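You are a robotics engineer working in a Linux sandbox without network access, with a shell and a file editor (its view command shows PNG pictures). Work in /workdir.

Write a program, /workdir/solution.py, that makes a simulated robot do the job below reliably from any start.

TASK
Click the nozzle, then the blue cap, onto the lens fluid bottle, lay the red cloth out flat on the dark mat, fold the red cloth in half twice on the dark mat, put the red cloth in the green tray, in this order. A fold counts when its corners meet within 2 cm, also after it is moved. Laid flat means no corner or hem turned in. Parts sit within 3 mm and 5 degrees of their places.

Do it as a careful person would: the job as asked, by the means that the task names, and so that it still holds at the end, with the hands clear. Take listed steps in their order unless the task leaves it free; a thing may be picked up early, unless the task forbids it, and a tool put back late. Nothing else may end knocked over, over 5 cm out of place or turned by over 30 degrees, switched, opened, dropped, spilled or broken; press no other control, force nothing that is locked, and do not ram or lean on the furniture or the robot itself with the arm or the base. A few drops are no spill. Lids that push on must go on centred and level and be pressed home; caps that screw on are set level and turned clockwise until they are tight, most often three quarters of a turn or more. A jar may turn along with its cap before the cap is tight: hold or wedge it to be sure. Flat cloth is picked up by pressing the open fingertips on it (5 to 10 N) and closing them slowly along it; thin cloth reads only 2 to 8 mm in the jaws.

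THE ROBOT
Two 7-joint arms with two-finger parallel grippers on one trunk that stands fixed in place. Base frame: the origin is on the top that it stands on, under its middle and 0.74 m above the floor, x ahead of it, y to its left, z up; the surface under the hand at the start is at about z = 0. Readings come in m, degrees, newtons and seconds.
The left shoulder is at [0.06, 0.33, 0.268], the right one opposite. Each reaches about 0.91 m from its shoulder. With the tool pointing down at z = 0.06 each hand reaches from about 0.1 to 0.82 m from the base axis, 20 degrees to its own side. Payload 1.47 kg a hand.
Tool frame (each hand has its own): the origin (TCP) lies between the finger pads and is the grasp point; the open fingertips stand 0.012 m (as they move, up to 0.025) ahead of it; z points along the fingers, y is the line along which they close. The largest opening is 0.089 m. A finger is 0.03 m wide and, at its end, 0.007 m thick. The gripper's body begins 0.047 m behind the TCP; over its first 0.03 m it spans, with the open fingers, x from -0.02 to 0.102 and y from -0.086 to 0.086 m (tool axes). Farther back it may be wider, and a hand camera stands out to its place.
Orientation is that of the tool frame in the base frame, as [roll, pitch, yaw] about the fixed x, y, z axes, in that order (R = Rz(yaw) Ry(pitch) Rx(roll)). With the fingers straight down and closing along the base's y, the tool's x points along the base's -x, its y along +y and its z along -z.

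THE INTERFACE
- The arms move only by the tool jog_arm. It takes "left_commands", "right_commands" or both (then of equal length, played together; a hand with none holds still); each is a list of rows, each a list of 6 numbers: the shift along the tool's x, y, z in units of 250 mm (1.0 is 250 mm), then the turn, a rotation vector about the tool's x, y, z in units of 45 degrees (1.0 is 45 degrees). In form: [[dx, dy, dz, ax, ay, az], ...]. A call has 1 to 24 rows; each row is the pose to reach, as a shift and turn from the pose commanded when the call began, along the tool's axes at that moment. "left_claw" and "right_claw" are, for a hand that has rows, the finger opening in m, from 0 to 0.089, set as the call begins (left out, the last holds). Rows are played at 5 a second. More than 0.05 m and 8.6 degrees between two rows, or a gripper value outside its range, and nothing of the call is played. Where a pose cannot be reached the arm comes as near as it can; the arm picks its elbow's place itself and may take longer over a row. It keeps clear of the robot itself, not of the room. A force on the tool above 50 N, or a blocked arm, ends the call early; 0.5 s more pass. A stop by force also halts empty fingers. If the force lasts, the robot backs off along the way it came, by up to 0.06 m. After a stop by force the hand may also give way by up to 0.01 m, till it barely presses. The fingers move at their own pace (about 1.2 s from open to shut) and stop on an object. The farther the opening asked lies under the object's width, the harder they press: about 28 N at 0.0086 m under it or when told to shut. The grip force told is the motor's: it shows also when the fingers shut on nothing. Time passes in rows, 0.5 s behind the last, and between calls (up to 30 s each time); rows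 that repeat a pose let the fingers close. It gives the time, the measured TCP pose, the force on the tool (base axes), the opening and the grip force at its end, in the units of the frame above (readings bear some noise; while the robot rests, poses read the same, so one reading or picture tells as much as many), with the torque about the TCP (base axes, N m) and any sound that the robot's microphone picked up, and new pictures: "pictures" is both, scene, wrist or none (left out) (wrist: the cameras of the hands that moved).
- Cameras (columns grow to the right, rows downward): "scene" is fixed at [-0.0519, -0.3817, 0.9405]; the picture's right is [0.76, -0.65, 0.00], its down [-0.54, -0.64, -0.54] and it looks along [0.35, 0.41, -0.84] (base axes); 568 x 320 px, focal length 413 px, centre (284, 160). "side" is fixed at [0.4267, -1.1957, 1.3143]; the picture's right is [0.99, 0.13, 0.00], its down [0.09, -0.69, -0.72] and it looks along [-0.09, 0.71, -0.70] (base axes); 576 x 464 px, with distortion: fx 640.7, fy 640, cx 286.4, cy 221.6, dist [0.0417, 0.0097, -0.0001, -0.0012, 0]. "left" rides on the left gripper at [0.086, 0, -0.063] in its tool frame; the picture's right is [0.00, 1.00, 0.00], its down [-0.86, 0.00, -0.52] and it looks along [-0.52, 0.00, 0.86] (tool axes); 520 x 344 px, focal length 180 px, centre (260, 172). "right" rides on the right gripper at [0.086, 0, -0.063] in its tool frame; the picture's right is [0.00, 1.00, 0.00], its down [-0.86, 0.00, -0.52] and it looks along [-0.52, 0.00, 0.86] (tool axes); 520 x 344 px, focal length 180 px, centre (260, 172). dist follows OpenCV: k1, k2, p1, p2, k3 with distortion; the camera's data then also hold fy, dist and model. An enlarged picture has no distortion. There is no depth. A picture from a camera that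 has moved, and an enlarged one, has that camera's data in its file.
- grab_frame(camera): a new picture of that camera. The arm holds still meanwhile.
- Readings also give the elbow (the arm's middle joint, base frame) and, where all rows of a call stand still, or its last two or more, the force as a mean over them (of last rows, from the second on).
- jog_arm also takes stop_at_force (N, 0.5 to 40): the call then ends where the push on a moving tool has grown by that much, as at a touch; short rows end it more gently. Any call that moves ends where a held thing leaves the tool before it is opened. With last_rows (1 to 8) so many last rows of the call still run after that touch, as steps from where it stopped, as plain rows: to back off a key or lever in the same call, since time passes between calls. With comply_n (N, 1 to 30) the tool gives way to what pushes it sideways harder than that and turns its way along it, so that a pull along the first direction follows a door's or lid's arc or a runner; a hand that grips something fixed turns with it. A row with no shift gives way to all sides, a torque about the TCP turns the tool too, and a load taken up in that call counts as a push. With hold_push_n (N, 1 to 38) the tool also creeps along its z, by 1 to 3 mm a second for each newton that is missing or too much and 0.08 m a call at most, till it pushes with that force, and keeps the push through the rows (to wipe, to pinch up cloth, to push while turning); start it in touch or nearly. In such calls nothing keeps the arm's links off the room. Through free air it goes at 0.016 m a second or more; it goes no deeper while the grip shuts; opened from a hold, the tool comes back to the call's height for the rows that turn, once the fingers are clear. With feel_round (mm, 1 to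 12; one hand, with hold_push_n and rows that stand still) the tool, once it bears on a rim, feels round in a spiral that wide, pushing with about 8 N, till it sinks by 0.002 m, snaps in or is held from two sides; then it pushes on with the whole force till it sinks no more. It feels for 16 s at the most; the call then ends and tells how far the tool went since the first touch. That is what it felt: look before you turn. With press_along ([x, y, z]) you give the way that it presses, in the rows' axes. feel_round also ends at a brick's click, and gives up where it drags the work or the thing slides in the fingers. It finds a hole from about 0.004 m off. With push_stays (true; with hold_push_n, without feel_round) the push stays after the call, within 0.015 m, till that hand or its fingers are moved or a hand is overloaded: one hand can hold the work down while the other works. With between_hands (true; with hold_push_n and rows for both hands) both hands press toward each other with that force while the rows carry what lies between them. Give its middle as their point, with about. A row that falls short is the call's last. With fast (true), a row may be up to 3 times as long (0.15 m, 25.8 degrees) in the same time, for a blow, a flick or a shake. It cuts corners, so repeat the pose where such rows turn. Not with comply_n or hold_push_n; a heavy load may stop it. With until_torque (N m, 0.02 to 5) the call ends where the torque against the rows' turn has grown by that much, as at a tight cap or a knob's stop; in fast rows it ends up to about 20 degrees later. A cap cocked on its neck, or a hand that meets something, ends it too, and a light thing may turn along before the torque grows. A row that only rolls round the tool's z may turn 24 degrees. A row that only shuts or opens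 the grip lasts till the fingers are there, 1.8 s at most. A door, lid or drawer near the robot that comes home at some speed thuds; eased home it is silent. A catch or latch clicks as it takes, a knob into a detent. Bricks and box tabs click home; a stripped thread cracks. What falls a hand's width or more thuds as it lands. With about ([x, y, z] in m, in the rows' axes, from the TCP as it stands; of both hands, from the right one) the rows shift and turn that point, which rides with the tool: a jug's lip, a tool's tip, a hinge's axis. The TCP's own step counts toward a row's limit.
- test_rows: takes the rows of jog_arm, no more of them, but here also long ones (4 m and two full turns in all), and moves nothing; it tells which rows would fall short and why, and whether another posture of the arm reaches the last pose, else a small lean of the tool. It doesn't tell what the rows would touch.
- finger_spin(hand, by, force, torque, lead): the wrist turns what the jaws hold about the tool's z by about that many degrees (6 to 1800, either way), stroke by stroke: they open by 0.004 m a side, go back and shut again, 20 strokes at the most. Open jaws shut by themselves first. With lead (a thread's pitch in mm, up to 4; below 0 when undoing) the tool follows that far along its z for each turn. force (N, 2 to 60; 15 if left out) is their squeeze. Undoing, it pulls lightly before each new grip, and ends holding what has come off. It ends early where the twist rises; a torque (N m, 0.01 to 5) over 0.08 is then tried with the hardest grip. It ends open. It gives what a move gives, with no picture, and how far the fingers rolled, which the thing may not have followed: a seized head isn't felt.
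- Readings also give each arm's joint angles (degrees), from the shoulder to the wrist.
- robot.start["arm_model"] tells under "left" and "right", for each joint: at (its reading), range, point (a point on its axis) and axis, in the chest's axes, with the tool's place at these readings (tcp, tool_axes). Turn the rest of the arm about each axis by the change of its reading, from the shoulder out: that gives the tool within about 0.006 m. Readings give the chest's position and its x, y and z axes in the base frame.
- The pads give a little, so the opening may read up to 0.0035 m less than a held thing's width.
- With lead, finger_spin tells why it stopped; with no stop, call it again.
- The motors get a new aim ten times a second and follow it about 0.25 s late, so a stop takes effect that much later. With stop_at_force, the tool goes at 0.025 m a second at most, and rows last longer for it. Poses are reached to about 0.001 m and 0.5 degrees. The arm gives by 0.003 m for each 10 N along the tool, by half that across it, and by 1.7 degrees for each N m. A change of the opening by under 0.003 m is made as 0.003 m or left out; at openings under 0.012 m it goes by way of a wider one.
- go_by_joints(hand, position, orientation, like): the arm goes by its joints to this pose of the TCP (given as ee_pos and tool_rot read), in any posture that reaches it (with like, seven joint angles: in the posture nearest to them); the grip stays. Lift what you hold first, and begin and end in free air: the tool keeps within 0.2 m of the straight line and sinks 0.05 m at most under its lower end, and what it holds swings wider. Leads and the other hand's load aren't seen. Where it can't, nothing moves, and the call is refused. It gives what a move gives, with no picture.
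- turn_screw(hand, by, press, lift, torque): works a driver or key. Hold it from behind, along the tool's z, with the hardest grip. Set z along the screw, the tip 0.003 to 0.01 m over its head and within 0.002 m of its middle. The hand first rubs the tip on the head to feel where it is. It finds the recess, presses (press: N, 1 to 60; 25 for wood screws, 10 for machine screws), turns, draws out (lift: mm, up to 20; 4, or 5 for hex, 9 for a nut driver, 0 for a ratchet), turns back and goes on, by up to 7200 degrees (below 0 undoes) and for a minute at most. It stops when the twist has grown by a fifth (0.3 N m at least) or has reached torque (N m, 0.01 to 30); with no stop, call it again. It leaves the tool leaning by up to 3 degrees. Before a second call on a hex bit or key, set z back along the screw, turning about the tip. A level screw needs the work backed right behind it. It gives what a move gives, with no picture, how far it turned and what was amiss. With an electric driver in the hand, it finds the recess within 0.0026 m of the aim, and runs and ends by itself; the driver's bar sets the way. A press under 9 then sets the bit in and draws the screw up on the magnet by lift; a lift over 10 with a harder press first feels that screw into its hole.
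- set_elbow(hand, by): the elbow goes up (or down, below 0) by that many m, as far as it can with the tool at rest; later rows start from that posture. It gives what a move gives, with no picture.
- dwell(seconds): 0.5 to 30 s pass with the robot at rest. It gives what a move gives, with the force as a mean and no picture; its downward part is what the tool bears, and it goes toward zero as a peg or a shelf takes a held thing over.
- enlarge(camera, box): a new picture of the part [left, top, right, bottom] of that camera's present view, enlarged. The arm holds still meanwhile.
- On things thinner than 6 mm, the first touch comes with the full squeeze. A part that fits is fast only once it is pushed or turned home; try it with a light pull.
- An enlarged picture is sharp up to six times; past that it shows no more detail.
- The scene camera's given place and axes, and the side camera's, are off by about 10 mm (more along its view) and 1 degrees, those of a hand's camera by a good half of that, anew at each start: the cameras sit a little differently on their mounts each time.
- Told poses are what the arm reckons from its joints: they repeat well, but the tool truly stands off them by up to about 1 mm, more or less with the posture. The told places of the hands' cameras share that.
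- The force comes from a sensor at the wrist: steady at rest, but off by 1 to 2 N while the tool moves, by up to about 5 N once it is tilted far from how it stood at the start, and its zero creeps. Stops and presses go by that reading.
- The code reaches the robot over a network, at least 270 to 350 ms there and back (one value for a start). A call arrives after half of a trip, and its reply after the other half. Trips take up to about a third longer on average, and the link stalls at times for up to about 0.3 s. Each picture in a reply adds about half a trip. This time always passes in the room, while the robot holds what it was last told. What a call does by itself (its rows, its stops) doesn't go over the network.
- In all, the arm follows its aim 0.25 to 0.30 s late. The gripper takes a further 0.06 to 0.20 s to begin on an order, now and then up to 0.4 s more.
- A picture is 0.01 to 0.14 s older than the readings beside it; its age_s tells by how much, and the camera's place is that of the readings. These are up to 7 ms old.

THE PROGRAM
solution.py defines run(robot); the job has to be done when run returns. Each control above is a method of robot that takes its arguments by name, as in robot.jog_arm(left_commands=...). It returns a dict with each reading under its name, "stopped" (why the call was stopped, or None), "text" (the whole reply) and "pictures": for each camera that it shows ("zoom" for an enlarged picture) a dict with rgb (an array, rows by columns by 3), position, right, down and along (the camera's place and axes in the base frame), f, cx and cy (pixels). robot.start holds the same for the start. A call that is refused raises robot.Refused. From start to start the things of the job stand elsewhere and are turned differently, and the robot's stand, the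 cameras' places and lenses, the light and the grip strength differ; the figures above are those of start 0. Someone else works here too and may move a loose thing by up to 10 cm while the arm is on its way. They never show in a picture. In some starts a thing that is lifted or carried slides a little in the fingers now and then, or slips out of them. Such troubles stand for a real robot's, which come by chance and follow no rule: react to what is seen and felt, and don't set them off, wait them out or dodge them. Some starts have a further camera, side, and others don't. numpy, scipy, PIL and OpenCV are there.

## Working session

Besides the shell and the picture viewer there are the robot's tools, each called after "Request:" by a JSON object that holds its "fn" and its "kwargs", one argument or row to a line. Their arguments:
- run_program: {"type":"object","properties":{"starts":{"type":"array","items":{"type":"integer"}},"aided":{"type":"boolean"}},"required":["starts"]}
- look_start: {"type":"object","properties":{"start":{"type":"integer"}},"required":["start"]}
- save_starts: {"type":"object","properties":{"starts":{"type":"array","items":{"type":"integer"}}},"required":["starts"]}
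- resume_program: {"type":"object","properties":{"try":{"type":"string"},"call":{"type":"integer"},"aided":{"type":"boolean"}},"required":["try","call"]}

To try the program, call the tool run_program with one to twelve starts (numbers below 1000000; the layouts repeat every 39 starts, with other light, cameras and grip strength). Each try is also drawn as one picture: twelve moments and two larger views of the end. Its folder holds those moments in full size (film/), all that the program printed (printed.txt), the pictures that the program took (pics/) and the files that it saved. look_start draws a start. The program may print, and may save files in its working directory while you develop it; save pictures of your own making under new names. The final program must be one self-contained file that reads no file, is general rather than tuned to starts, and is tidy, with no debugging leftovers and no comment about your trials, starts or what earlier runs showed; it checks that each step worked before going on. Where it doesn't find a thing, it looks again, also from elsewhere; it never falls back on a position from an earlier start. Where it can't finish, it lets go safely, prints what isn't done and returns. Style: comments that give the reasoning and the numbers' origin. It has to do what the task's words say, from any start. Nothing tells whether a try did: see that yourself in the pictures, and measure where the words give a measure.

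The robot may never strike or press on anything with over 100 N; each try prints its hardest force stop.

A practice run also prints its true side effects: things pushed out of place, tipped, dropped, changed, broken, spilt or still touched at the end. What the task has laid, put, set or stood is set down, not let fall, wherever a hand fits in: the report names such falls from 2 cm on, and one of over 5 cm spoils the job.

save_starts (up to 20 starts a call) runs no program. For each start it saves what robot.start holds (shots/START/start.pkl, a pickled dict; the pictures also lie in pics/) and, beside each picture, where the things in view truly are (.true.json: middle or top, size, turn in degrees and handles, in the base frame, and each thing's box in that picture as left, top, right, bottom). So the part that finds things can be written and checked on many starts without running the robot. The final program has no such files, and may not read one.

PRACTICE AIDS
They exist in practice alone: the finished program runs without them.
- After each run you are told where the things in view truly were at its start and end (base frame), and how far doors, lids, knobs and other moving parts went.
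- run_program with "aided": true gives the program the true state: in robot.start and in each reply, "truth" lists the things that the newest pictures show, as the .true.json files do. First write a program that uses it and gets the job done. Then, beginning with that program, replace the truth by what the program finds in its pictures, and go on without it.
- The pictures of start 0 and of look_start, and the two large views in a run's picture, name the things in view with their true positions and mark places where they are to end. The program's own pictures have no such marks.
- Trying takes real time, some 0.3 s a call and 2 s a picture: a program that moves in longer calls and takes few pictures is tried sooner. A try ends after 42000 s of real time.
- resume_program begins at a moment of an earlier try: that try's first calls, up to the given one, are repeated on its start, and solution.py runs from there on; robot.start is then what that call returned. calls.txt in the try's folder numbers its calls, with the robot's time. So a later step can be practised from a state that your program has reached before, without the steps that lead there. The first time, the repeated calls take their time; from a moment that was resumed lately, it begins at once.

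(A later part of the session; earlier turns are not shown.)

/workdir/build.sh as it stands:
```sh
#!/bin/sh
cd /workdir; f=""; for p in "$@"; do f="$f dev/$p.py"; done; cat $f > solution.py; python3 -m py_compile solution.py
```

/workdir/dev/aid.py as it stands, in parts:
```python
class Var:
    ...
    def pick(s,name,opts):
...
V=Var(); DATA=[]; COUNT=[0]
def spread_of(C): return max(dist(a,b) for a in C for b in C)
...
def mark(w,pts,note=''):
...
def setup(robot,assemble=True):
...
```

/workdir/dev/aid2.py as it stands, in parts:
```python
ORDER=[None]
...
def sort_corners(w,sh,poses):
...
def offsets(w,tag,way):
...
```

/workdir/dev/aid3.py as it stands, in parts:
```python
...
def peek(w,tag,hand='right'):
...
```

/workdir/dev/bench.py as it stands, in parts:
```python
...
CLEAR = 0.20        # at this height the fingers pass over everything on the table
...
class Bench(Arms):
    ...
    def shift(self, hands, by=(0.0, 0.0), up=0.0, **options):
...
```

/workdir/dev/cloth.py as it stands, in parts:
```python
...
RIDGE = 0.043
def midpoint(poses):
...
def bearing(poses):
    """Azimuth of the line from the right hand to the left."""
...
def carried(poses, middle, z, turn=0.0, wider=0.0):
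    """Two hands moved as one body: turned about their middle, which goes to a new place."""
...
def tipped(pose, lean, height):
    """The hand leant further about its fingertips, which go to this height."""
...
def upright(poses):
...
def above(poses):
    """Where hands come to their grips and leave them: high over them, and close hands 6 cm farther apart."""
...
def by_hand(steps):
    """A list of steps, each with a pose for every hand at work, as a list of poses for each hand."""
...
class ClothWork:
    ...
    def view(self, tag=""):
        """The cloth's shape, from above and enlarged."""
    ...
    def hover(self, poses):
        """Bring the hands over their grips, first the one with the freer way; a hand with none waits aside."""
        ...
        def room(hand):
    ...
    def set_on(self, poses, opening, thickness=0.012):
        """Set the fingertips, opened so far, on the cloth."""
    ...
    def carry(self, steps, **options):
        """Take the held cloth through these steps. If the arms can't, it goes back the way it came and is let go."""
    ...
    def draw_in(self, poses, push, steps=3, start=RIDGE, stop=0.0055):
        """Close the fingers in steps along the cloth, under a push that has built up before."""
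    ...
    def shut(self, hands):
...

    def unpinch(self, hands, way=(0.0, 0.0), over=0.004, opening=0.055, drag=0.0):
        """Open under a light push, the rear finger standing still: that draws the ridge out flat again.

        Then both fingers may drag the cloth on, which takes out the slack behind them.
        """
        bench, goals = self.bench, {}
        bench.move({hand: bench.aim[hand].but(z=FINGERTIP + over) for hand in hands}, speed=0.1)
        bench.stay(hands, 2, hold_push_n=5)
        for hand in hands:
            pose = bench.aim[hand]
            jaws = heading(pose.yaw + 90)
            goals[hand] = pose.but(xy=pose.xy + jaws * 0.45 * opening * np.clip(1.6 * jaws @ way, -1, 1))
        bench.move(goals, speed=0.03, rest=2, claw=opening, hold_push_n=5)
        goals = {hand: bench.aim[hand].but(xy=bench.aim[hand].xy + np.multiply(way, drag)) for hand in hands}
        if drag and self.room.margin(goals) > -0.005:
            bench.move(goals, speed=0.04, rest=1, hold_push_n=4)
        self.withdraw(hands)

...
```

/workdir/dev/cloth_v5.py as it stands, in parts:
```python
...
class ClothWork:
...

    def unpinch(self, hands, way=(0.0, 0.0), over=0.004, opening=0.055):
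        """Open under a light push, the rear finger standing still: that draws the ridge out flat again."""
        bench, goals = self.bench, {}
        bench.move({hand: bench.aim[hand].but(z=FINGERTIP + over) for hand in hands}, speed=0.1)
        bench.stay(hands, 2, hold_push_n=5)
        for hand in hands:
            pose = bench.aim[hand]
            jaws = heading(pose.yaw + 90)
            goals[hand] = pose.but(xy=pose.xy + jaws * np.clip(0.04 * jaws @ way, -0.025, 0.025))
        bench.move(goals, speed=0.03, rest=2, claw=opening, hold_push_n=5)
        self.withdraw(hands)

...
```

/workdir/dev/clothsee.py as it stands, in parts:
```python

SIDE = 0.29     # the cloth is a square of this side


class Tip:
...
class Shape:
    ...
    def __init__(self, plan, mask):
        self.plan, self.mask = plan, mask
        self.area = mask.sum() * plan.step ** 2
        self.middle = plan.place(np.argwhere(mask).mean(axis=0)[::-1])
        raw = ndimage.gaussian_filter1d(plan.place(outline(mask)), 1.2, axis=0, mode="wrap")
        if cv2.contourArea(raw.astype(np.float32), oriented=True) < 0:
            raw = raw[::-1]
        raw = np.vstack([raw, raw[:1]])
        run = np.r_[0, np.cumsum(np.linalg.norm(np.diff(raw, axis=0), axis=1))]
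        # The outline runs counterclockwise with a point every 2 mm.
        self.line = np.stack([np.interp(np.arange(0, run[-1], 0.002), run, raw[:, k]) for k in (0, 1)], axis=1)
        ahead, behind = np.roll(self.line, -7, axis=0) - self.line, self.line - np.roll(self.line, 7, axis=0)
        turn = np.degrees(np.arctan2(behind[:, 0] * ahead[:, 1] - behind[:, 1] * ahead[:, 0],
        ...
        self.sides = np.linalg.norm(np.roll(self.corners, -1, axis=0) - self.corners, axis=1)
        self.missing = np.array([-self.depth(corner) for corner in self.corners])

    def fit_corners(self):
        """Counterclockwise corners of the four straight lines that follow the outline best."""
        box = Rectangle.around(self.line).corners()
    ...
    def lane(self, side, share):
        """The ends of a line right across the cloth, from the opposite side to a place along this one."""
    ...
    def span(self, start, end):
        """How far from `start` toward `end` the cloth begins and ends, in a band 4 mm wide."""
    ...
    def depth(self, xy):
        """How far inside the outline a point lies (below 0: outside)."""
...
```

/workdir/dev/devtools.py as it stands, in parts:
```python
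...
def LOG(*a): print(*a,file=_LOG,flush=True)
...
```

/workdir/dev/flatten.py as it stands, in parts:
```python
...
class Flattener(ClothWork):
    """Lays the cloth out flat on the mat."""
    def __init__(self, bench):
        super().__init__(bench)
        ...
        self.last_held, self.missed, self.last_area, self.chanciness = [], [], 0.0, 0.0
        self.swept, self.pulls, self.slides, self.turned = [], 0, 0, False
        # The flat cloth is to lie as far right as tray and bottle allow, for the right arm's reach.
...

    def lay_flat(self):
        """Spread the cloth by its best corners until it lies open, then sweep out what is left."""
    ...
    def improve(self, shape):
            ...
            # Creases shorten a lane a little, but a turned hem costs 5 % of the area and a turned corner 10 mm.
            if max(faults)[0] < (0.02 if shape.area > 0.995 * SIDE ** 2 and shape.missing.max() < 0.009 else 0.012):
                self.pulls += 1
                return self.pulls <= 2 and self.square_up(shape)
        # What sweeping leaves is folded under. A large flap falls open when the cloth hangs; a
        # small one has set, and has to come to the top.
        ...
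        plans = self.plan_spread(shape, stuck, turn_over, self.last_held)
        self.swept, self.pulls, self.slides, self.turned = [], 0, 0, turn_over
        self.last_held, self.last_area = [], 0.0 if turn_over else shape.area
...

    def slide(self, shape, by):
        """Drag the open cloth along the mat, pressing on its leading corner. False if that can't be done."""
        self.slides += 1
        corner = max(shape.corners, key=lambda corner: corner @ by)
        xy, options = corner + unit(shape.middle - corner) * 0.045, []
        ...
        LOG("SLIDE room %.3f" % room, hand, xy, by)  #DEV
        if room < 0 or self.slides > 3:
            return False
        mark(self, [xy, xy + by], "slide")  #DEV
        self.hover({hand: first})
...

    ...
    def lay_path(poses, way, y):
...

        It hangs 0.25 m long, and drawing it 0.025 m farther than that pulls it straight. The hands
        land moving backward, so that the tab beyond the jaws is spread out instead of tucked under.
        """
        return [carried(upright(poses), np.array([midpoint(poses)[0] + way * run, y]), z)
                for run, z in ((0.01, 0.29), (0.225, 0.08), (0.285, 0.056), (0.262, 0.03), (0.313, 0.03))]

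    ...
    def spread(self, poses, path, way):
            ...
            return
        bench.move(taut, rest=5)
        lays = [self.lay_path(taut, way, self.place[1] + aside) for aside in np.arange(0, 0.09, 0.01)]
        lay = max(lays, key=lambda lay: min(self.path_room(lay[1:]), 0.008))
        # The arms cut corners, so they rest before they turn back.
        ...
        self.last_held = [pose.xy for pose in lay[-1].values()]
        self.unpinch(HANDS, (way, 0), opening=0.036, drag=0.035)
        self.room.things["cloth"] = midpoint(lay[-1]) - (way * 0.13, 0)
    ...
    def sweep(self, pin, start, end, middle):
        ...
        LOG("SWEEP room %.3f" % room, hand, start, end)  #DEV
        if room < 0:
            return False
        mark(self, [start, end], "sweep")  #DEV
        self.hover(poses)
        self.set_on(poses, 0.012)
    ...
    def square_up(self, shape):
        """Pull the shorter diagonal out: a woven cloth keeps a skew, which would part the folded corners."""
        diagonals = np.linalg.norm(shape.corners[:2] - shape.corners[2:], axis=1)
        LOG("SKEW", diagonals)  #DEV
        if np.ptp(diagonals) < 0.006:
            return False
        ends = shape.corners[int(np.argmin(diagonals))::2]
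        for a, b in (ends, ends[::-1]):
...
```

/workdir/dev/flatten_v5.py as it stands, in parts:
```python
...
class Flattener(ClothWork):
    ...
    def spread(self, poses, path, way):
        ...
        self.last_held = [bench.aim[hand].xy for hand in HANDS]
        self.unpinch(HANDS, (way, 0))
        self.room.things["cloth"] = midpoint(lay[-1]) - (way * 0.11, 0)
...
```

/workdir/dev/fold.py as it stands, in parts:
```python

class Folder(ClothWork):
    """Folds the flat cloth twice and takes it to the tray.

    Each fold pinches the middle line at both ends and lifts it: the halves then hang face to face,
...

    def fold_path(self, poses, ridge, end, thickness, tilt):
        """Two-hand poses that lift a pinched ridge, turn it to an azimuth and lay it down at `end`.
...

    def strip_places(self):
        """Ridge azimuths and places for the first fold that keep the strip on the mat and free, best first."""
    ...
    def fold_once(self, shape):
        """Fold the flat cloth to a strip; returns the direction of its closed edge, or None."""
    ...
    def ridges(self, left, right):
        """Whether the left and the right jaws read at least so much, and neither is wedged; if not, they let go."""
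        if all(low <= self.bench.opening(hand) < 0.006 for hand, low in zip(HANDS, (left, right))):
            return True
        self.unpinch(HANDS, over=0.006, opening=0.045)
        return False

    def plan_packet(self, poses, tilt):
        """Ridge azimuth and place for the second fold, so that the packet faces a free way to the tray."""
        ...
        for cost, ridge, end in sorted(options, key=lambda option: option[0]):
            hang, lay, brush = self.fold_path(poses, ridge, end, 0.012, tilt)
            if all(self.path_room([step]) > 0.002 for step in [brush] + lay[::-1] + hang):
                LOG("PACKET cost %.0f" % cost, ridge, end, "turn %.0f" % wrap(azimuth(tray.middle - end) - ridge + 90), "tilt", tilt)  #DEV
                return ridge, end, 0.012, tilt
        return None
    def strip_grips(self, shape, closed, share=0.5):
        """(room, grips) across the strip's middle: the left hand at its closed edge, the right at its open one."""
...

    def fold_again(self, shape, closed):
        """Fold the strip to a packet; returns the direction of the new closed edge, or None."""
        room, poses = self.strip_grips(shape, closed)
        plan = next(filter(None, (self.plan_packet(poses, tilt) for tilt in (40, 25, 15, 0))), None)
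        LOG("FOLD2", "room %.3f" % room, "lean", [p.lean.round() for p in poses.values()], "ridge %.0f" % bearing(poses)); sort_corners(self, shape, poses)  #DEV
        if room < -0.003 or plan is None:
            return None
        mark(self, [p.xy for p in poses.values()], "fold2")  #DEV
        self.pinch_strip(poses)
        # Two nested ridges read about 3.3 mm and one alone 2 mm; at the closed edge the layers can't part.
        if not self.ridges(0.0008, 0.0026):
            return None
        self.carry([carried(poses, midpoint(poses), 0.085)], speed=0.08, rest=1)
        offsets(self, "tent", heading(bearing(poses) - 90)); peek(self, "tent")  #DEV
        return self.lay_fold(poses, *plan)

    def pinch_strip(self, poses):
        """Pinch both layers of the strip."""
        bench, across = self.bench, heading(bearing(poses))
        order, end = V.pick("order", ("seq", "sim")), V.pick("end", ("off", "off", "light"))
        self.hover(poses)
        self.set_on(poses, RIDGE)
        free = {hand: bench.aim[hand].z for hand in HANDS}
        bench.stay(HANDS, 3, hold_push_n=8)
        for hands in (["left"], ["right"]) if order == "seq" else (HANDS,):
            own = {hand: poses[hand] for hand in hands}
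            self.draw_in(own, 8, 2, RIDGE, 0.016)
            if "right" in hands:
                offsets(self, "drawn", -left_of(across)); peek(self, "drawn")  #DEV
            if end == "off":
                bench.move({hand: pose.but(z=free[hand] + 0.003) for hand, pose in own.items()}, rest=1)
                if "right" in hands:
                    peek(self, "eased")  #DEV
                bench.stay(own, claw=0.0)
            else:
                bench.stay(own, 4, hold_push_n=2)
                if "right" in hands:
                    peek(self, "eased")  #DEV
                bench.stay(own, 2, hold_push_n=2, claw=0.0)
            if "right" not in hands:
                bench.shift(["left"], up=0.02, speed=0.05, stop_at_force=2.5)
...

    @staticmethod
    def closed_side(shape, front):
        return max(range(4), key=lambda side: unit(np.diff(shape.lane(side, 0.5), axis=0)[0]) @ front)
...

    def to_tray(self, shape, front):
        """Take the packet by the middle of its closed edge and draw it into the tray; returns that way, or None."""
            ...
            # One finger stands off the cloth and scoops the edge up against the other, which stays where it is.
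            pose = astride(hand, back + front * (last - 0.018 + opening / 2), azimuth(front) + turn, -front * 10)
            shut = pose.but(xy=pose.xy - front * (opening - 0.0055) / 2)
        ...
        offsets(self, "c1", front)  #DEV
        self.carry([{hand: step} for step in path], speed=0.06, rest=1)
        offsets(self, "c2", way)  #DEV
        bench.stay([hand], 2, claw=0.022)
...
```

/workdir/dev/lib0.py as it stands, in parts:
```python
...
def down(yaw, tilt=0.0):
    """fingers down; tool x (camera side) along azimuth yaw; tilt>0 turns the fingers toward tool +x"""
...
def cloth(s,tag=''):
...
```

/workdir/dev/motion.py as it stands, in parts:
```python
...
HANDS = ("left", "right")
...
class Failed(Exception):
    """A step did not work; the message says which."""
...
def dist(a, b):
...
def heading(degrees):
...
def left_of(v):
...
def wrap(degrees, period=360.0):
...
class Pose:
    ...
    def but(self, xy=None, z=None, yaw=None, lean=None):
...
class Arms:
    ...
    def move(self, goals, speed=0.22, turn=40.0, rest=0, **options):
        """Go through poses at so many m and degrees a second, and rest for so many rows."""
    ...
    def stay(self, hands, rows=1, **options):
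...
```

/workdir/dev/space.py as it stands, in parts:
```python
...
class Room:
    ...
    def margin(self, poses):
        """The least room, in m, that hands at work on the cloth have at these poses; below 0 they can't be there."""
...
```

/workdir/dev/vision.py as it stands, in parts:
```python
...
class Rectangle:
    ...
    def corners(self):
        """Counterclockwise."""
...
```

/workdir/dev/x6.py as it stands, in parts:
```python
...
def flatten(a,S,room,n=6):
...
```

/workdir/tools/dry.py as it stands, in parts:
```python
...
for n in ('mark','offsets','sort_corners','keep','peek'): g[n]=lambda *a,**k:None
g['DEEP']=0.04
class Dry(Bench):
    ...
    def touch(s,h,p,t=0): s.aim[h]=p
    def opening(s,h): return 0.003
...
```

```bash
cd /workdir && python3 tools/flatfeat.py '04[4567]' 2>&1 | cut -c1-150 | tail -n +71; for f in runs/04[4567]_start*/log.txt; do grep -E "^OFF (before 1|released 1)" $f | head -2 | sed -E 's/ z .*spread/ sp/' | tr '\n' ' ' | cut -c1-190 | sed "s|^|${f:5:11} |"; done | grep -v '^$' | head -50
```

```text
282 44_ 15 #10 0.95 402 10 5 | 1 1.001 10 9  283 401 12  7 7
284 45_ 18 #16 0.97 402 9 4 | 3 1.020 6 8  281 401 9  5 6
281 44_ 27 #5 0.95 402 4 4 | 3 1.003 6 7  281 398 9  5 6
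285 45_ 19 #7 0.95 402 13 7 | 4 0.998 5 4  283 401 14  6 4
282 44_ 15 #9 0.94 402 6 6 | 3 0.986 10 4  278 402 5  6 5
282 46_ 28 #14 0.95 402 7 6 | 4 0.994 8 5  279 400 8  8 4
281 45_ 4 #12 0.94 403 9 5 | 3 0.989 6 5  281 400 11  14 4
284 46_ 14 #4 0.95 403 11 6 | 3 1.002 4 4  285 402 13  6 3
280 45_ 18 #15 0.97 403 7 4 | 2 1.019 10 8  278 400 10  6 7
279 47_ 23 #11 0.94 403 3 7 | 2 0.990 7 8  279 403 1  5 6
280 45_ 7 #9 0.96 403 11 5 | 4 1.020 5 7  283 400 16  4 6
282 45_ 6 #10 0.97 403 8 9 | 5 1.024 4 5  286 406 7  5 4
287 44_ 20 #5 0.97 403 13 1 | 3 1.007 3 6  284 401 10  3 4
285 46_ 21 #10 0.96 404 10 4 | 3 1.006 8 6  281 403 8  5 6
282 46_ 19 #14 0.98 404 7 2 | 6 1.017 5 7  277 400 8  6 5
282 45_ 12 #4 0.96 404 4 2 | 4 1.000 8 9  281 400 5  3 7
284 44_ 17 #9 0.96 404 7 12 | 7 1.036 2 6  286 411 0  3 5
286 46_ 25 #10 0.98 404 12 10 | 4 1.026 1 6  287 407 6  4 3
284 45_ 12 #5 0.97 405 9 3 | 3 1.013 6 7  283 401 10  4 6
281 46_ 12 #12 0.95 405 1 1 | 3 0.998 18 11  280 402 0  4 10
290 45_ 22 #7 0.98 405 14 1 | 5 1.012 2 4  287 403 13  3 3
285 46_ 25 #9 0.97 405 3 10 | 3 1.016 3 8  282 406 0  5 6
286 44_ 1 #8 0.97 406 7 2 | 3 1.028 1 7  286 405 7  4 7
285 44_ 15 #11 0.96 406 8 5 | 3 1.007 3 7  285 405 9  7 7
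281 44_ 13 #3 0.97 406 3 1 | 4 0.991 11 5  275 402 2  3 4
282 47_ 21 #14 0.97 406 0 10 | 3 1.008 3 6  285 405 2  6 5
279 47_ 26 #6 0.96 406 4 1 | 4 1.001 12 8  277 403 3  4 7
287 44_ 24 #5 0.97 407 9 2 | 3 1.013 4 3  283 404 7  2 3
286 47_ 19 #7 0.98 407 4 11 | 6 1.015 4 5  284 409 2  5 4
289 45_ 22 #6 0.97 407 6 1 | 4 1.001 2 5  286 405 3  4 3
288 45_ 14 #8 0.96 407 9 4 | 2 1.011 3 6  287 404 11  5 5
290 46_ 11 #6 0.98 407 10 4 | 3 1.016 4 6  287 403 11  5 6
286 47_ 21 #15 0.98 407 4 10 | 4 1.016 3 5  284 404 7  6 5
285 45_ 19 #6 0.94 407 5 7 | 4 0.988 9 4  284 404 6  9 3
285 46_ 7 #4 0.97 407 4 6 | 4 1.024 1 5  288 408 3  6 3
284 44_ 27 #6 0.97 407 3 4 | 3 1.018 4 6  284 406 2  3 4
281 46_ 12 #15 0.97 407 3 3 | 3 1.010 12 8  278 404 4  5 8
289 47_ 14 #16 0.98 407 9 1 | 1 1.024 -0 2  289 406 10  4 2
278 44_ 8 #3 0.97 407 1 6 | 4 1.010 10 7  279 407 1  9 7
283 46_ 26 #5 0.98 408 7 1 | 3 1.022 5 8  280 406 5  5 6
287 44_ 8 #4 0.98 408 7 1 | 3 1.026 3 5  285 407 4  7 5
285 47_ 19 #8 0.98 408 4 11 | 5 1.019 3 5  284 410 4  6 4
288 47_ 3 #6 0.98 408 3 2 | 4 1.020 2 5  285 403 5  3 5
286 47_ 11 #8 0.98 409 5 1 | 5 1.005 2 5  283 404 7  7 5
291 44_ 9 #6 1.00 409 10 4 | 3 1.021 2 4  288 406 9  4 3
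288 45_ 6 #11 0.99 410 2 10 | 5 1.044 -2 5  290 413 3  3 4
289 44_ 1 #9 0.99 410 2 2 | 3 1.039 -2 7  290 410 2  3 6
287 45_ 3 #6 0.98 410 6 3 | 4 1.012 6 3  281 405 7  4 3
287 45_ 19 #8 0.96 410 4 7 | 4 1.006 2 5  285 410 1  6 4
290 45_ 22 #8 0.98 410 9 1 | 4 1.018 1 4  286 408 5  4 3
280 45_ 3 #5 0.97 410 1 11 | 5 1.004 8 4  280 405 4  6 4
288 47_ 11 #9 0.98 411 2 1 | 5 1.008 2 5  285 406 4  6 4
288 46_ 14 #5 0.98 411 3 6 | 2 1.025 1 4  288 411 5  4 3
291 45_ 6 #12 0.99 411 6 8 | 3 1.047 -3 4  291 414 3  4 4
288 45_ 7 #10 1.00 412 1 6 | 4 1.042 -1 6  289 411 5  4 5
286 46_ 28 #15 0.98 412 1 4 | 4 1.017 4 4  284 407 2  6 3
291 46_ 7 #5 0.98 412 1 4 | 3 1.034 -2 5  290 412 1  4 4
286 46_ 21 #11 0.98 412 1 4 | 2 1.023 4 3  283 410 1  4 3
289 44_ 8 #5 0.99 413 4 1 | 3 1.040 1 4  286 410 5  5 3
291 45_ 19 #9 0.97 413 3 7 | 4 1.021 1 4  288 411 4  4 3
292 47_ 14 #17 0.99 414 1 1 | 3 1.037 -2 2  291 412 1  4 2
291 44_ 20 #6 0.99 415 3 1 | 5 1.034 -1 5  288 412 0  3 4
292 45_ 3 #7 0.99 415 2 2 | 5 1.026 0 3  288 410 4  5 2
291 45_ 14 #9 1.00 416 1 4 | 2 1.032 -3 4  289 414 1  5 3
044_start1/ OFF before 1 e [144, -146, 144, -145] u [149, 147, -145, -143] OFF released 1 e [-136, -138, -127, -132] u [144, 145, -152, -145] sp 8 
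044_start10 OFF before 1 e [141, -149, 146, -136] u [146, 146, -146, -132] OFF released 1 e [-132, -140, -132, -127] u [143, 144, -150, -140] sp 11 
044_start13 OFF before 1 e [140, -141, 147, -146] u [143, 149, -142, -147] OFF released 1 e [-134, -138, -127, -130] u [140, 148, -148, -148] sp 9 
044_start15 OFF before 1 e [145, -147, 140, -145] u [142, 150, -149, -141] OFF released 1 e [-119, -126, -119, -125] u [142, 150, -148, -146] sp 10 
044_start17 OFF before 1 e [147, -145, 143, -141] u [137, 144, -149, -146] OFF released 1 e [-136, -136, -121, -123] u [140, 140, -151, -152] sp 4 
044_start20 OFF before 1 e [149, -143, 146, -149] u [146, 152, -150, -144] OFF released 1 e [-118, -122, -117, -127] u [141, 146, -152, -148] sp 11 
044_start24 OFF before 1 e [148, -143, 146, -148] u [145, 144, -142, -147] 
044_start27 OFF before 1 e [144, -140, 148, -143] u [144, 145, -147, -145] OFF released 1 e [-137, -134, -131, -128] u [141, 142, -150, -148] sp 4 
044_start8/ OFF before 1 e [144, -145, 150, -144] u [149, 145, -144, -152] OFF released 1 e [-135, -137, -132, -130] u [145, 144, -149, -153] sp 4 
044_start9/ OFF before 1 e [144, -147, 143, -148] u [149, 143, -147, -151] OFF released 1 e [-134, -135, -127, -131] u [148, 142, -146, -153] sp 8 
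045_start11 OFF before 1 e [137, -144, 146, -140] u [146, 150, -145, -141] OFF released 1 e [-133, -140, -129, -125] u [140, 147, -146, -147] sp 9 
045_start12 OFF before 1 e [137, -147, 146, -145] u [144, 144, -147, -147] OFF released 1 e [-132, -140, -129, -130] u [138, 142, -151, -150] sp 10 
045_start14 OFF before 1 e [146, -149, 149, -142] u [148, 142, -148, -153] OFF released 1 e [-137, -139, -130, -129] u [144, 141, -151, -154] sp 4 
045_start18 OFF before 1 e [143, -141, 141, -148] u [146, 144, -142, -144] OFF released 1 e [-133, -139, -128, -132] u [145, 140, -147, -150] sp 7 
045_start19 OFF before 1 e [141, -150, 145, -147] u [153, 150, -144, -143] OFF released 1 e [-132, -140, -129, -130] u [150, 146, -146, -149] sp 11 
045_start21 OFF before 1 e [149, -138, 140, -141] u [140, 138, -148, -141] OFF released 1 e [-137, -136, -129, -132] u [141, 138, -147, -149] sp 7 
045_start22 OFF before 1 e [142, -148, 149, -145] u [149, 149, -146, -144] OFF released 1 e [-138, -139, -126, -127] u [139, 145, -150, -144] sp 6 
045_start3/ OFF before 1 e [147, -145, 150, -145] u [150, 149, -145, -148] OFF released 1 e [-137, -139, -133, -132] u [146, 145, -148, -150] sp 2 
045_start4/ OFF before 1 e [144, -146, 140, -140] u [140, 142, -153, -145] OFF released 1 e [-137, -141, -126, -128] u [142, 143, -154, -146] sp 10 
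045_start6/ OFF before 1 e [148, -145, 146, -145] u [143, 148, -150, -146] OFF released 1 e [-138, -140, -131, -129] u [141, 143, -152, -151] sp 8 
045_start7/ OFF before 1 e [143, -149, 144, -144] u [149, 140, -149, -148] OFF released 1 e [-135, -137, -128, -126] u [145, 139, -150, -152] sp 8 
046_start11 OFF before 1 e [145, -146, 147, -145] u [148, 141, -142, -150] OFF released 1 e [-135, -138, -128, -128] u [144, 137, -147, -156] sp 9 
046_start14 OFF before 1 e [143, -147, 148, -144] u [144, 148, -144, -150] OFF released 1 e [-136, -140, -132, -133] u [140, 147, -149, -150] sp 8 
046_start19 OFF before 1 e [141, -141, 145, -144] u [154, 150, -135, -142] OFF released 1 e [-127, -134, -128, -132] u [156, 147, -138, -144] sp 11 
046_start21 OFF before 1 e [142, -144, 146, -144] u [148, 148, -146, -148] OFF released 1 e [-133, -139, -128, -130] u [144, 145, -149, -153] sp 6 
046_start25 OFF before 1 e [140, -147, 147, -149] u [140, 148, -146, -143] OFF released 1 e [-134, -140, -126, -128] u [143, 143, -149, -151] sp 8 
046_start26 OFF before 1 e [140, -143, 148, -146] u [149, 152, -143, -142] OFF released 1 e [-124, -137, -133, -134] u [140, 147, -147, -145] sp 16 
046_start28 OFF before 1 e [145, -141, 146, -146] u [140, 145, -152, -151] OFF released 1 e [-125, -140, -129, -129] u [139, 138, -154, -157] sp 15 
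046_start7/ OFF before 1 e [144, -149, 145, -146] u [147, 145, -144, -147] OFF released 1 e [-138, -141, -127, -132] u [145, 144, -149, -150] sp 5 
047_start11 OFF before 1 e [151, -137, 152, -138] u [151, 149, -143, -144] OFF released 1 e [-137, -137, -129, -125] u [146, 142, -147, -150] sp 5 
047_start14 OFF before 1 e [145, -149, 145, -147] u [151, 148, -143, -144] OFF released 1 e [-138, -140, -134, -132] u [150, 146, -147, -146] sp 5 
047_start19 OFF before 1 e [139, -146, 148, -143] u [152, 148, -142, -143] OFF released 1 e [-138, -140, -132, -127] u [147, 144, -148, -145] sp 15 
047_start21 OFF before 1 e [146, -142, 149, -137] u [143, 145, -146, -150] OFF released 1 e [-136, -140, -129, -127] u [142, 143, -149, -152] sp 4 
047_start23 OFF before 1 e [142, -145, 136, -143] u [145, 142, -147, -143] OFF released 1 e [-135, -138, -123, -127] u [144, 141, -148, -150] sp 11 
047_start25 OFF before 1 e [144, -139, 144, -144] u [143, 141, -143, -142] OFF released 1 e [-138, -135, -123, -125] u [143, 140, -149, -148] sp 6 
047_start26 OFF before 1 e [149, -140, 144, -135] u [146, 147, -148, -145] OFF released 1 e [-139, -140, -113, -100] u [134, 131, -158, -160] sp 13 
047_start3/ OFF before 1 e [147, -142, 151, -140] u [147, 144, -140, -147] OFF released 1 e [-137, -138, -133, -130] u [147, 143, -142, -148] sp 7 
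047_start7/ OFF before 1 e [152, -124, 148, -141] u [140, 133, -145, -145] OFF released 1 e [-151, -118, -126, -127] u [131, 137, -156, -147] sp 34 
```

```bash
cd /workdir && cp dev/flatten.py dev/flatten_v6.py && cp dev/fold.py dev/fold_v7.py && cp dev/cloth.py dev/cloth_v6.py && python3 - <<'E'
import re
def sub(path, old, new, count=1):
    s=open(path).read(); assert s.count(old)>=1, (path, old[:60]); s=s.replace(old,new,count); open(path,'w').write(s)
F='dev/flatten.py'
sub(F,'''        It hangs 0.25 m long, and drawing it 0.025 m farther than that pulls it straight. The hands
        land moving backward, so that the tab beyond the jaws is spread out instead of tucked under.
        """
        return [carried(upright(poses), np.array([midpoint(poses)[0] + way * run, y]), z)
                for run, z in ((0.01, 0.29), (0.225, 0.08), (0.285, 0.056), (0.262, 0.03), (0.313, 0.03))]''',
'''        It hangs 0.25 m long, and drawing it 0.035 m farther than that pulls it straight. The hands
        land moving a little backward, so that the tab beyond the jaws is not tucked under.
        """
        back, height = V.now.get("land", (0.003, 0.045))
        return [carried(upright(poses), np.array([midpoint(poses)[0] + way * run, y]), z)
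                for run, z in ((0.01, 0.29), (0.225, 0.08), (0.285, height), (0.285 - back, 0.03), (0.305, 0.03))]''')
sub(F,'''        bench.move(taut, rest=5)
''','''        bench.move(taut, rest=5)
        V.pick("land", ((0.003, 0.045), (0.010, 0.052)))  #DEV
''')
sub(F,'self.unpinch(HANDS, (way, 0), opening=0.036, drag=0.035)','self.unpinch(HANDS, (way, 0))')
sub(F,'''            if max(faults)[0] < (0.02 if shape.area > 0.995 * SIDE ** 2 and shape.missing.max() < 0.009 else 0.012):
                self.pulls += 1
                return self.pulls <= 2 and self.square_up(shape)
''','''            if max(faults)[0] < 0.015 and shape.missing.max() < 0.012:
                self.pulls += 1
                if self.pulls <= 3 and self.square_up(shape):
                    return True
                if shape.diagonals.min() > DIAGONAL - 0.01 and shape.area > 0.995 * SIDE ** 2:
                    return False
''')
sub(F,'''        diagonals = np.linalg.norm(shape.corners[:2] - shape.corners[2:], axis=1)
        LOG("SKEW", diagonals)  #DEV
        if np.ptp(diagonals) < 0.006:
            return False
''','''        diagonals = shape.diagonals
        LOG("SKEW", diagonals)  #DEV
        if np.ptp(diagonals) < 0.007 and diagonals.min() > DIAGONAL - 0.008:
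            return False
''')
sub(F,'''        self.slides += 1
        corner''','''        if len(self.slides) >= 2 or any(by @ before < 0 for before in self.slides):
            return False
        corner''')
sub(F,'''        if room < 0 or self.slides > 3:
            return False
''','''        if room < 0:
            return False
        self.slides.append(by)
''')
s=open(F).read()
s=s.replace('self.swept, self.pulls, self.slides, self.turned = [], 0, 0, False','self.swept, self.pulls, self.slides, self.turned = [], 0, [], False').replace('self.swept, self.pulls, self.slides, self.turned = [], 0, 0, turn_over','self.swept, self.pulls, self.slides, self.turned = [], 0, [], turn_over')
open(F,'w').write(s)
C='dev/clothsee.py'
sub(C,'SIDE = 0.29     # the cloth is a square of this side\n','SIDE = 0.29     # the cloth is a square of this side\nDIAGONAL = SIDE * np.sqrt(2)\n')
sub(C,'''        self.missing = np.array([-self.depth(corner) for corner in self.corners])
''','''        self.missing = np.array([-self.depth(corner) for corner in self.corners])
        outermost = self.line[np.argmax(self.line @ (self.corners - self.middle).T, axis=0)]
        self.diagonals = np.linalg.norm(outermost[:2] - outermost[2:], axis=1)
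''')
C='dev/cloth.py'
sub(C,'''over=0.004, opening=0.055, drag=0.0):
        """Open under a light push, the rear finger standing still: that draws the ridge out flat again.

        Then both fingers may drag the cloth on, which takes out the slack behind them.
        """''','''over=0.004, opening=0.055):
        """Open under a light push, the rear finger standing still: that draws the ridge out flat again."""''')
sub(C,'''        goals = {hand: bench.aim[hand].but(xy=bench.aim[hand].xy + np.multiply(way, drag)) for hand in hands}
        if drag and self.room.margin(goals) > -0.005:
            bench.move(goals, speed=0.04, rest=1, hold_push_n=4)
''','')
E
grep -n "slides" dev/flatten.py; cat dev/assemble.py | sed -n 1,60p
```

```text
55:        self.swept, self.pulls, self.slides, self.turned = [], 0, [], False
67:        self.swept, self.pulls, self.slides, self.turned = [], 0, [], False
102:        self.swept, self.pulls, self.slides, self.turned = [], 0, [], turn_over
113:        if len(self.slides) >= 2 or any(by @ before < 0 for before in self.slides):
126:        self.slides.append(by)


def leaning(point, yaw, lean, in_tool=(0, 0, 0.021)):
    """The pose, its fingers leant toward the camera's side, that brings a point of the tool to `point`.

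    The usual point lies between the pads, 4 mm behind the fingertips.
    """
    pose = Pose(point, point[2], yaw, heading(yaw) * lean)
    p = pose.p - pose.R @ in_tool
    return pose.but(xy=p, z=p[2])


class Assembler:
    """Clicks the nozzle and the cap onto the bottle, with the right hand."""

    HAND = "right"
    LEANS = (0, -10, 10, -16, 16, -22, -28)     # close to its shoulder the arm can't point straight down
    FLATTEST = 68                               # leant further, the wrist would meet the table
    JAWS = 0.045                                # leaves 9 mm to each side of a part
    # Heights of a part's foot on the bottle: where it first bears, and where it sits once it has clicked.
    BEARS, SEAT = {NOZZLE: 0.073, CAP: 0.080}, {NOZZLE: 0.066, CAP: 0.078}

    def __init__(self, bench):
        self.bench, self.room = bench, bench.room
        self.bottle, self.loose = BOTTLE, [NOZZLE, CAP]
        self.axes = {part.name: UP for part in (BOTTLE, NOZZLE, CAP)}
        self.heap, self.snaps, self.blocked = np.zeros((0, 4)), 0, []

    def zoom(self, picture, part, foot, spare):
        """An enlarged picture of the place of a part."""
        reach = part.radius + spare
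        box = np.asarray(foot) + list(itertools.product((-reach, reach), (-reach, reach), (0, part.height)))
        return self.bench.close_up(self.HAND, picture, box, 0)

    def recognise(self, part, picture, xy):
        """Look closely for a part near xy; if it is there, note its place and its axis."""
        if not picture.shows(picture.project((*xy, 0)), 10):
            return False
        close = self.zoom(picture, part, (*xy, 0), 0.018)
        sight = part.find(close, xy, 0.012)
        saw(self, part, "find", close, sight)  #DEV
        # The white bottle shows less of an edge than the small parts, in glare or against its own shadow.
        if sight.share < (0.8 if part in self.loose else 0.58):
            return False
        axis, waist = sight.axis, sight.foot + part.rim / 2 * sight.axis
        if part is CAP:
            # Its outline is the same either way round; only an end that faces the camera tells.
            facing = axis @ unit(close.position - waist)
            if abs(facing) > 0.35:
                axis = axis * np.sign(facing) * (-1 if part.is_open(close, waist, axis * np.sign(facing)) else 1)
            elif axis @ self.axes[part.name] < 0:
                axis = -axis
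        self.room.things[part.name], self.axes[part.name] = waist[:2], axis
        return True

    def locate(self, part):
        """Find a part from high over the table, from one viewpoint after another."""
        last = [self.room.things[part.name]] if part.name in self.room.things else []
        views = [xy + (0.04, 0.02) for xy in last] + [(0.27, -0.1), (0.19, -0.17), (0.2, 0.06), (0.42, -0.2),
                                                      (0.3, -0.33), (0.42, 0.1), (0.35, 0.25), (0.27, -0.1)]
```

```bash
cd /workdir && python3 - <<'E'
def sub(path, old, new, count=1):
    s=open(path).read(); assert s.count(old)>=1, (path, old[:60]); s=s.replace(old,new,count); open(path,'w').write(s)
F='dev/fold.py'
s=open(F).read()
a=s.index('    def fold_path('); b=s.index('    def strip_places(')
s=s[:a]+'''    def fold_path(self, poses, ridge, end, thickness, tilt, deep=NONE, skim=0.0):
        """Two-hand poses that lift a pinched ridge, turn it to an azimuth and lay it down at `end`.

        Where the layers bend out of the jaws, the upper ones take the shorter way and so stick out
        behind. The fingers are therefore tipped back at the end, which lessens that bend.
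        """
        way, turn, middle = heading(ridge - 90), wrap(ridge - bearing(poses)), midpoint(poses)
        hang = [lowered(carried(poses, middle + (end - way * (0.235 + skim) - middle) * t, 0.20, turn * t), deep) for t in np.linspace(0, 1, 4)]
        # The fingertips' distance before the ridge's last place, their height and their share of the tilt.
        lay = ((0.235 + skim, 0.165, 0), (0.225 + skim, 0.135, 0), (0.16 + skim, 0.12 if skim else 0.115, 0), (0.159, 0.112 if skim else 0.115, 0),
               (0.065, thickness + 0.03, 1), (0.022, thickness + 0.003, 1))
        lay = [{hand: tipped(pose.but(xy=pose.xy - way * deep[hand] * share), -way * tilt * share, height - deep[hand] * (1 - share))
                for hand, pose in carried(poses, end - way * before, 0, turn).items()} for before, height, share in lay]
        # Going on a little with the jaws ajar, the rear finger brushes the ridge down.
        return hang, lay, {hand: pose.but(xy=pose.xy + way * (0.033 + deep[hand]), z=pose.z + 0.004) for hand, pose in lay[-1].items()}

    def lay_fold(self, poses, ridge, end, thickness, tilt, deep=NONE, skim=0.0):
        bench, way = self.bench, heading(ridge - 90)
        hang, lay, brush = self.fold_path(poses, ridge, end, thickness, tilt, deep, skim)
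        self.carry(hang + lay[:1], speed=0.1, turn=25, rest=3)
        offsets(self, "hung", way)  #DEV
        self.carry(lay[1:], speed=0.12, turn=30, rest=1)
        offsets(self, "laid", way)  #DEV
        bench.stay(HANDS, 2, claw=0.022)
        bench.move(by_hand([brush, carried(brush, midpoint(brush), 0.09)]), speed=0.08)
        bench.move(above(carried(hang[-1], midpoint(brush) - way * 0.04, CLEAR)))
        offsets(self, "released", way)  #DEV
        self.room.things["cloth"] = end - way * SIDE / 4
        return way

'''+s[b:]
s=s.replace('''

class Folder(ClothWork):''','''
NONE = {"left": 0.0, "right": 0.0}


def lowered(poses, by):
    return {hand: pose.but(z=pose.z - by[hand]) for hand, pose in poses.items()}


class Folder(ClothWork):''',1)
s=s.replace('def plan_packet(self, poses, tilt):','def plan_packet(self, poses, tilt, deep, skim):')
s=s.replace('hang, lay, brush = self.fold_path(poses, ridge, end, 0.012, tilt)','hang, lay, brush = self.fold_path(poses, ridge, end, 0.012, tilt, deep, skim)')
s=s.replace('"tilt", tilt)  #DEV\n                return ridge, end, 0.012, tilt','"tilt", tilt, "skim", skim)  #DEV\n                return ridge, end, 0.012, tilt, deep, skim')
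a=s.index('    def fold_again('); b=s.index('    @staticmethod\n    def closed_side')
s=s[:a]+'''    def fold_again(self, shape, closed):
        """Fold the strip to a packet; returns the direction of the new closed edge, or None."""
        room, poses = self.strip_grips(shape, closed)
        kind, skim = V.pick("kind", KINDS), V.pick("skim", (0.0, 0.05))
        deep = {"left": 0.015 * (kind == "both"), "right": 0.015}
        plan = next(filter(None, (self.plan_packet(poses, tilt, deep, run) for tilt in (40, 25, 15, 0) for run in (skim, 0.0))), None)
        LOG("FOLD2", "room %.3f" % room, "lean", [p.lean.round() for p in poses.values()], "ridge %.0f" % bearing(poses)); sort_corners(self, shape, poses)  #DEV
        if room < -0.003 or plan is None:
            return None
        mark(self, [p.xy for p in poses.values()], "fold2")  #DEV
        self.pinch_strip(poses, kind)
        if not self.ridges(0.0008, 0.0008):
            return None
        self.carry([lowered(carried(poses, midpoint(poses), 0.085), deep)], speed=0.08, rest=1)
        offsets(self, "tent", heading(bearing(poses) - 90)); peek(self, "tent")  #DEV
        return self.lay_fold(poses, *plan)

    def pinch_strip(self, poses, kind):
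        """Pinch both layers of the strip."""
        bench, across = self.bench, heading(bearing(poses))
        left, right = {"left": poses["left"]}, {"right": poses["right"]}
        self.hover(poses)
        if kind == "wide":
            bench.move({hand: pose.but(z=0.05) for hand, pose in poses.items()}, claw=0.07, rest=1)
            self.set_on(right, 0.07)
            self.set_on(left, RIDGE)
        else:
            self.set_on(poses, RIDGE)
        free = {hand: bench.aim[hand].z for hand in HANDS}
        bench.stay(HANDS, 3, hold_push_n=7 if kind == "wide" else 8)
        own = poses
        if kind != "both":
            own = right
            self.draw_in(left, 8, 2, RIDGE, 0.016)
            bench.stay(left, 2, hold_push_n=4, claw=0.0)
            bench.shift(left, up=0.02, speed=0.05, stop_at_force=2.5)
            bench.shift(left, across * 0.015, speed=0.01, stop_at_force=2)
        start = 0.07
        if kind != "wide":
            start = 0.06
            self.draw_in(own, 8, 2, RIDGE, 0.015)
            bench.move({hand: pose.but(z=free[hand] + 0.007) for hand, pose in own.items()}, rest=1)
            bench.stay(own, 4, claw=start)
            offsets(self, "seeded", -left_of(across)); peek(self, "seeded")  #DEV
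            for hand, pose in own.items():
                bench.touch(hand, pose)
            bench.stay(own, 3, hold_push_n=7)
        self.draw_in(own, 7, 4, start, 0.016)
        peek(self, "drawn")  #DEV
        bench.stay(own, 3, hold_push_n=3)
        bench.stay(own, 2, hold_push_n=3, claw=0.0)
        bench.move({hand: pose.but(z=0.055 - 0.015 * (hand in own)) for hand, pose in poses.items()}, speed=0.06, rest=1)
        offsets(self, "shut", -left_of(across)); peek(self, "shut"); LOG("TRIAL", kind, [(bench.opening(h), bench.reading[h + "_grasp_force"]) for h in HANDS])  #DEV

'''+s[b:]
s=s.replace('''        if all(low <= self.bench.opening(hand) < 0.006 for hand, low in zip(HANDS, (left, right))):
            return True
        self.unpinch(HANDS, over=0.006, opening=0.045)''','''        if all(low <= self.bench.opening(hand) < 0.0075 for hand, low in zip(HANDS, (left, right))):
            return True
        self.unpinch(HANDS, over=0.006, opening=0.045 if ORDER[1] == 1 else 0.066)''')
s=s.replace('''        self.carry([{hand: step} for step in path], speed=0.06, rest=1)
''','''        part = next((k for k, step in enumerate(path) if dist(step.xy, shut.xy) > 0.09), 5)  #DEV
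        self.carry([{hand: step} for step in path[:part]], speed=0.06, rest=1); offsets(self, "cm", front); path = path[part:]  #DEV
        self.carry([{hand: step} for step in path], speed=0.06, rest=1)
''')
s=s.replace('def to_tray(self, shape, front):','def to_tray(self, shape, front, depth=0.02):').replace('(last - 0.018 + opening / 2)','(last - depth + opening / 2)')
open(F,'w').write(s)
E
cat > dev/r20.py <<'E'
def lanes(fo,sh,front):
    s=fo.closed_side(sh,front); f=lambda side,sh_:round(1000*np.ptp(sh.span(*sh.lane(side%4,sh_))))
    LOG('LANES along',[f(s,x) for x in (.04,.25,.5,.75,.96)],'across(from open)',[f(s+1,x) for x in (.94,.75,.5,.25,.08)],'area %.3f'%(sh.area/SIDE**2))
def cycle(b,fl,fo,out,first):
    n0=COUNT[0]; sh=fl.lay_flat(); LOG('STAGE flat',COUNT[0]-n0); out.append('flat%d'%(COUNT[0]-n0))
    closed=fo.fold_once(sh)
    if closed is None: LOG('STAGE fold1 none'); out.append('none1'); return
    order1=list(ORDER)
    for share in TRIALS if first else ():
        sh=fo.view(tag='trial')
        if np.sort(sh.sides)[1]>0.17 or np.sort(sh.sides)[2]<0.26: break
        room,poses=fo.strip_grips(sh,closed,share)
        if room<0: continue
        ORDER[:]=order1; sort_corners(fo,sh,poses); kind=V.pick('kind',KINDS)
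        fo.pinch_strip(poses,kind); out.append('(%s:%d)'%(kind,1e4*b.opening('right'))); fo.ridges(1,1)
    for k in range(3):
        ORDER[:]=order1
        sh=fo.view(tag='strip'); LOG('STAGE fold1'); front=None; lanes(fo,sh,closed)
        if not (0.115<sh.sides.min() and np.sort(sh.sides)[1]<0.17 and np.sort(sh.sides)[2]>0.26): out.append('badstrip'); return
        front=fo.fold_again(sh,closed)
        if front is not None: break
        LOG('STAGE fold2 none'); out.append(V.now['kind']+':none2')
    if front is None: return
    out.append(V.now['kind']+'/%d'%(100*V.now['skim']))
    def look(tag,code):
        sh=fo.view(tag=tag); LOG('STAGE',tag,'spread %.0f'%(1000*spread_of(sh.C))); out.append(code+'%.0f'%(1000*spread_of(sh.C))); lanes(fo,sh,front); return sh
    for depth in (.02,.026,.032):
        sh=look('packet','P')
        if spread_of(sh.C)>0.026 or b.reading['time']<AGAIN_UNTIL: return
        way=fo.to_tray(sh,front,depth)
        if way is not None: break
        out.append('nocarry')
    else: return
    front=way; sh=look('tray','T'); return True
def run(robot):
    out=[]
    try:
        b=setup(robot,ASSEMBLE); fl=Flattener(b); fo=Folder(b); LOG('PLACE',fl.place); first=True
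        while True:
            try:
                if cycle(b,fl,fo,out,first): break
            except Setback as e: LOG('SETBACK',e); out.append('setback')
            first=False; out.append('|')
    except (Failed,robot.Refused) as e: LOG('EXC',repr(e)[:300]); out.append('EXC')
    except Exception: LOG('EXC',traceback.format_exc()); out.append('BUG')
    pickle.dump(DATA,open('data.pkl','wb')); print(*out)
_improve=Flattener.improve
def improve(s,shape):
    if s.bench.reading['time']>UNTIL: raise Failed('time')
    return _improve(s,shape)
Flattener.improve=improve
ROUNDS=60; ASSEMBLE=False; TRIALS=(.25,.75); KINDS=('both','right','wide'); AGAIN_UNTIL=620; UNTIL=1150
E
./build.sh motion vision space clothsee things bench assemble cloth flatten fold devtools aid aid2 aid3 r20 && sed -i "s/g\['DEEP'\]=0.04/g['ORDER'][:]=[None,1]/" tools/dry.py && time python3 tools/dry.py 047 v 2>&1 | cut -c1-260
```

```text
     0.31:T 0.003 tilt 35 lean [19.7186 32.3822](-12) {'right': (array([ 0.6 , -0.2 ,  0.04]), 22)}
     0.31:T 0.003 tilt 35 lean [19.3286 32.2194](-13) {'right': (array([ 0.6 , -0.2 ,  0.04]), 23)}
11 0.31:p3h 0.58:pN2 0.82:sw 0.84:SLIDE 0.94:sw 0.93:sw 0.95:sw 0.98:F1 0.98:F1 0.47:F2 0.47:F2 0.31:T 0.003 tilt 35 lean [19.7186 32.3822](-12) 0.31:T 0.003 tilt 35 lean [19.3286 32.2194](-13)
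12 0.30:p3h 0.32:p2h 0.52:p30 0.78:SLIDE 0.79:SLIDE 0.80:SLIDE 0.80:SLIDE 0.78:SLIDE 0.78:SLIDE 0.79:SLIDE 0.79:SLIDE 0.73:p23 0.64:p21 0.79:p0h 0.72:p2N 0.76:p01(-5)
14 0.31:p3h 0.38:p32 0.76:SLIDE 0.79:p01 0.78:SLIDE 0.77:p01 0.69:pN1 0.60:p23 0.79:sw 0.79:SLIDE 0.79:SLIDE 0.79:SLIDE 0.77:p30 0.92:sw 0.95:sw 0.98:sw 0.99:F1 0.52:F2 0.50:F2 0.50:F2
19 0.31:p3h 0.43:p31 0.52:p12 0.70:p23 0.85:SLIDE 0.91:SLIDE 0.98:F1 0.98:F1 0.47:F2 0.27:T 0.005 tilt 35 lean [15.1963 30.1335] 0.27:T 0.003 tilt 35 lean [14.8944 29.9531]
21 0.30:p3h 0.44:p30 0.66:p12 0.80:SLIDE 0.78:SLIDE 0.78:SLIDE 0.79:SLIDE 0.75:p30 0.95:sw 0.95:sw 0.96:sw 0.95:sw 0.96:sw 0.97:F1 0.98:sw 0.50:F2 0.27:T 0.006 tilt 35 lean [ 3.0529 30.0483]
22 0.28:p3h 0.59:p32 0.78:SLIDE 0.78:SLIDE 0.79:SLIDE 0.79:SLIDE 0.87:sw 0.89:SLIDE 0.94:sw 0.94:sw 0.93:sw 0.93:sw 0.94:sw 0.75:p21 0.75:p21 0.75:p01
23 0.30:p3h 0.32:p2h 0.28:p2h 0.68:p30 0.78:SLIDE 0.78:SLIDE 0.77:SLIDE 0.78:SLIDE 0.70:p21 0.90:sw 0.94:p32 0.48:F2 0.46:F2 0.26:T 0.003 tilt 35 lean [-8.9788 30.0294]
25 0.28:p3h 0.49:pN2 0.73:p23 0.82:SLIDE 0.84:SLIDE 0.88:SLIDE 0.88:SLIDE 0.89:SLIDE 0.96:sw 0.48:F2 0.48:F2 0.25:T 0.004 tilt 35 lean [ 8.1922 33.5977]
26 0.31:p3h 0.54:p32 0.85:SLIDE 0.95:sw 0.95:swx 0.96:SLIDE 0.47:F2 0.26:T 0.003 tilt 35 lean [-4.691  32.2111]
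28 0.31:p3h 0.50:p32 0.79:SLIDE 0.82:SLIDE 0.82:SLIDE 0.82:sw 0.83:sw 0.82:SLIDE 0.76:p32 0.76:p32 0.77:p32 0.80:sw 0.80:SLIDE 0.81:SLIDE 0.81:SLIDE 0.81:SLIDE(-6)
3 0.31:p3h 0.53:p30 0.84:sw 0.96:sw 0.96:sw 0.98:F1 0.47:F2 0.28:T 0.005 tilt 0 lean [30.  0.]
7 0.31:p3h 0.44:p02 0.40:p23 0.74:p0N 0.81:SLIDE 0.92:sw 0.95:swx 0.94:sw 0.46:F2
real	1m37.531s
user	1m34.698s
sys	0m1.512s
```

```bash
cd /workdir && sed -i 's/pose.but(z=free\[hand\] + 0.007)/pose.but(z=free[hand] + 0.010)/' dev/fold.py && ./build.sh motion vision space clothsee things bench assemble cloth flatten fold devtools aid aid2 aid3 r20
```

```text
(no output)
```

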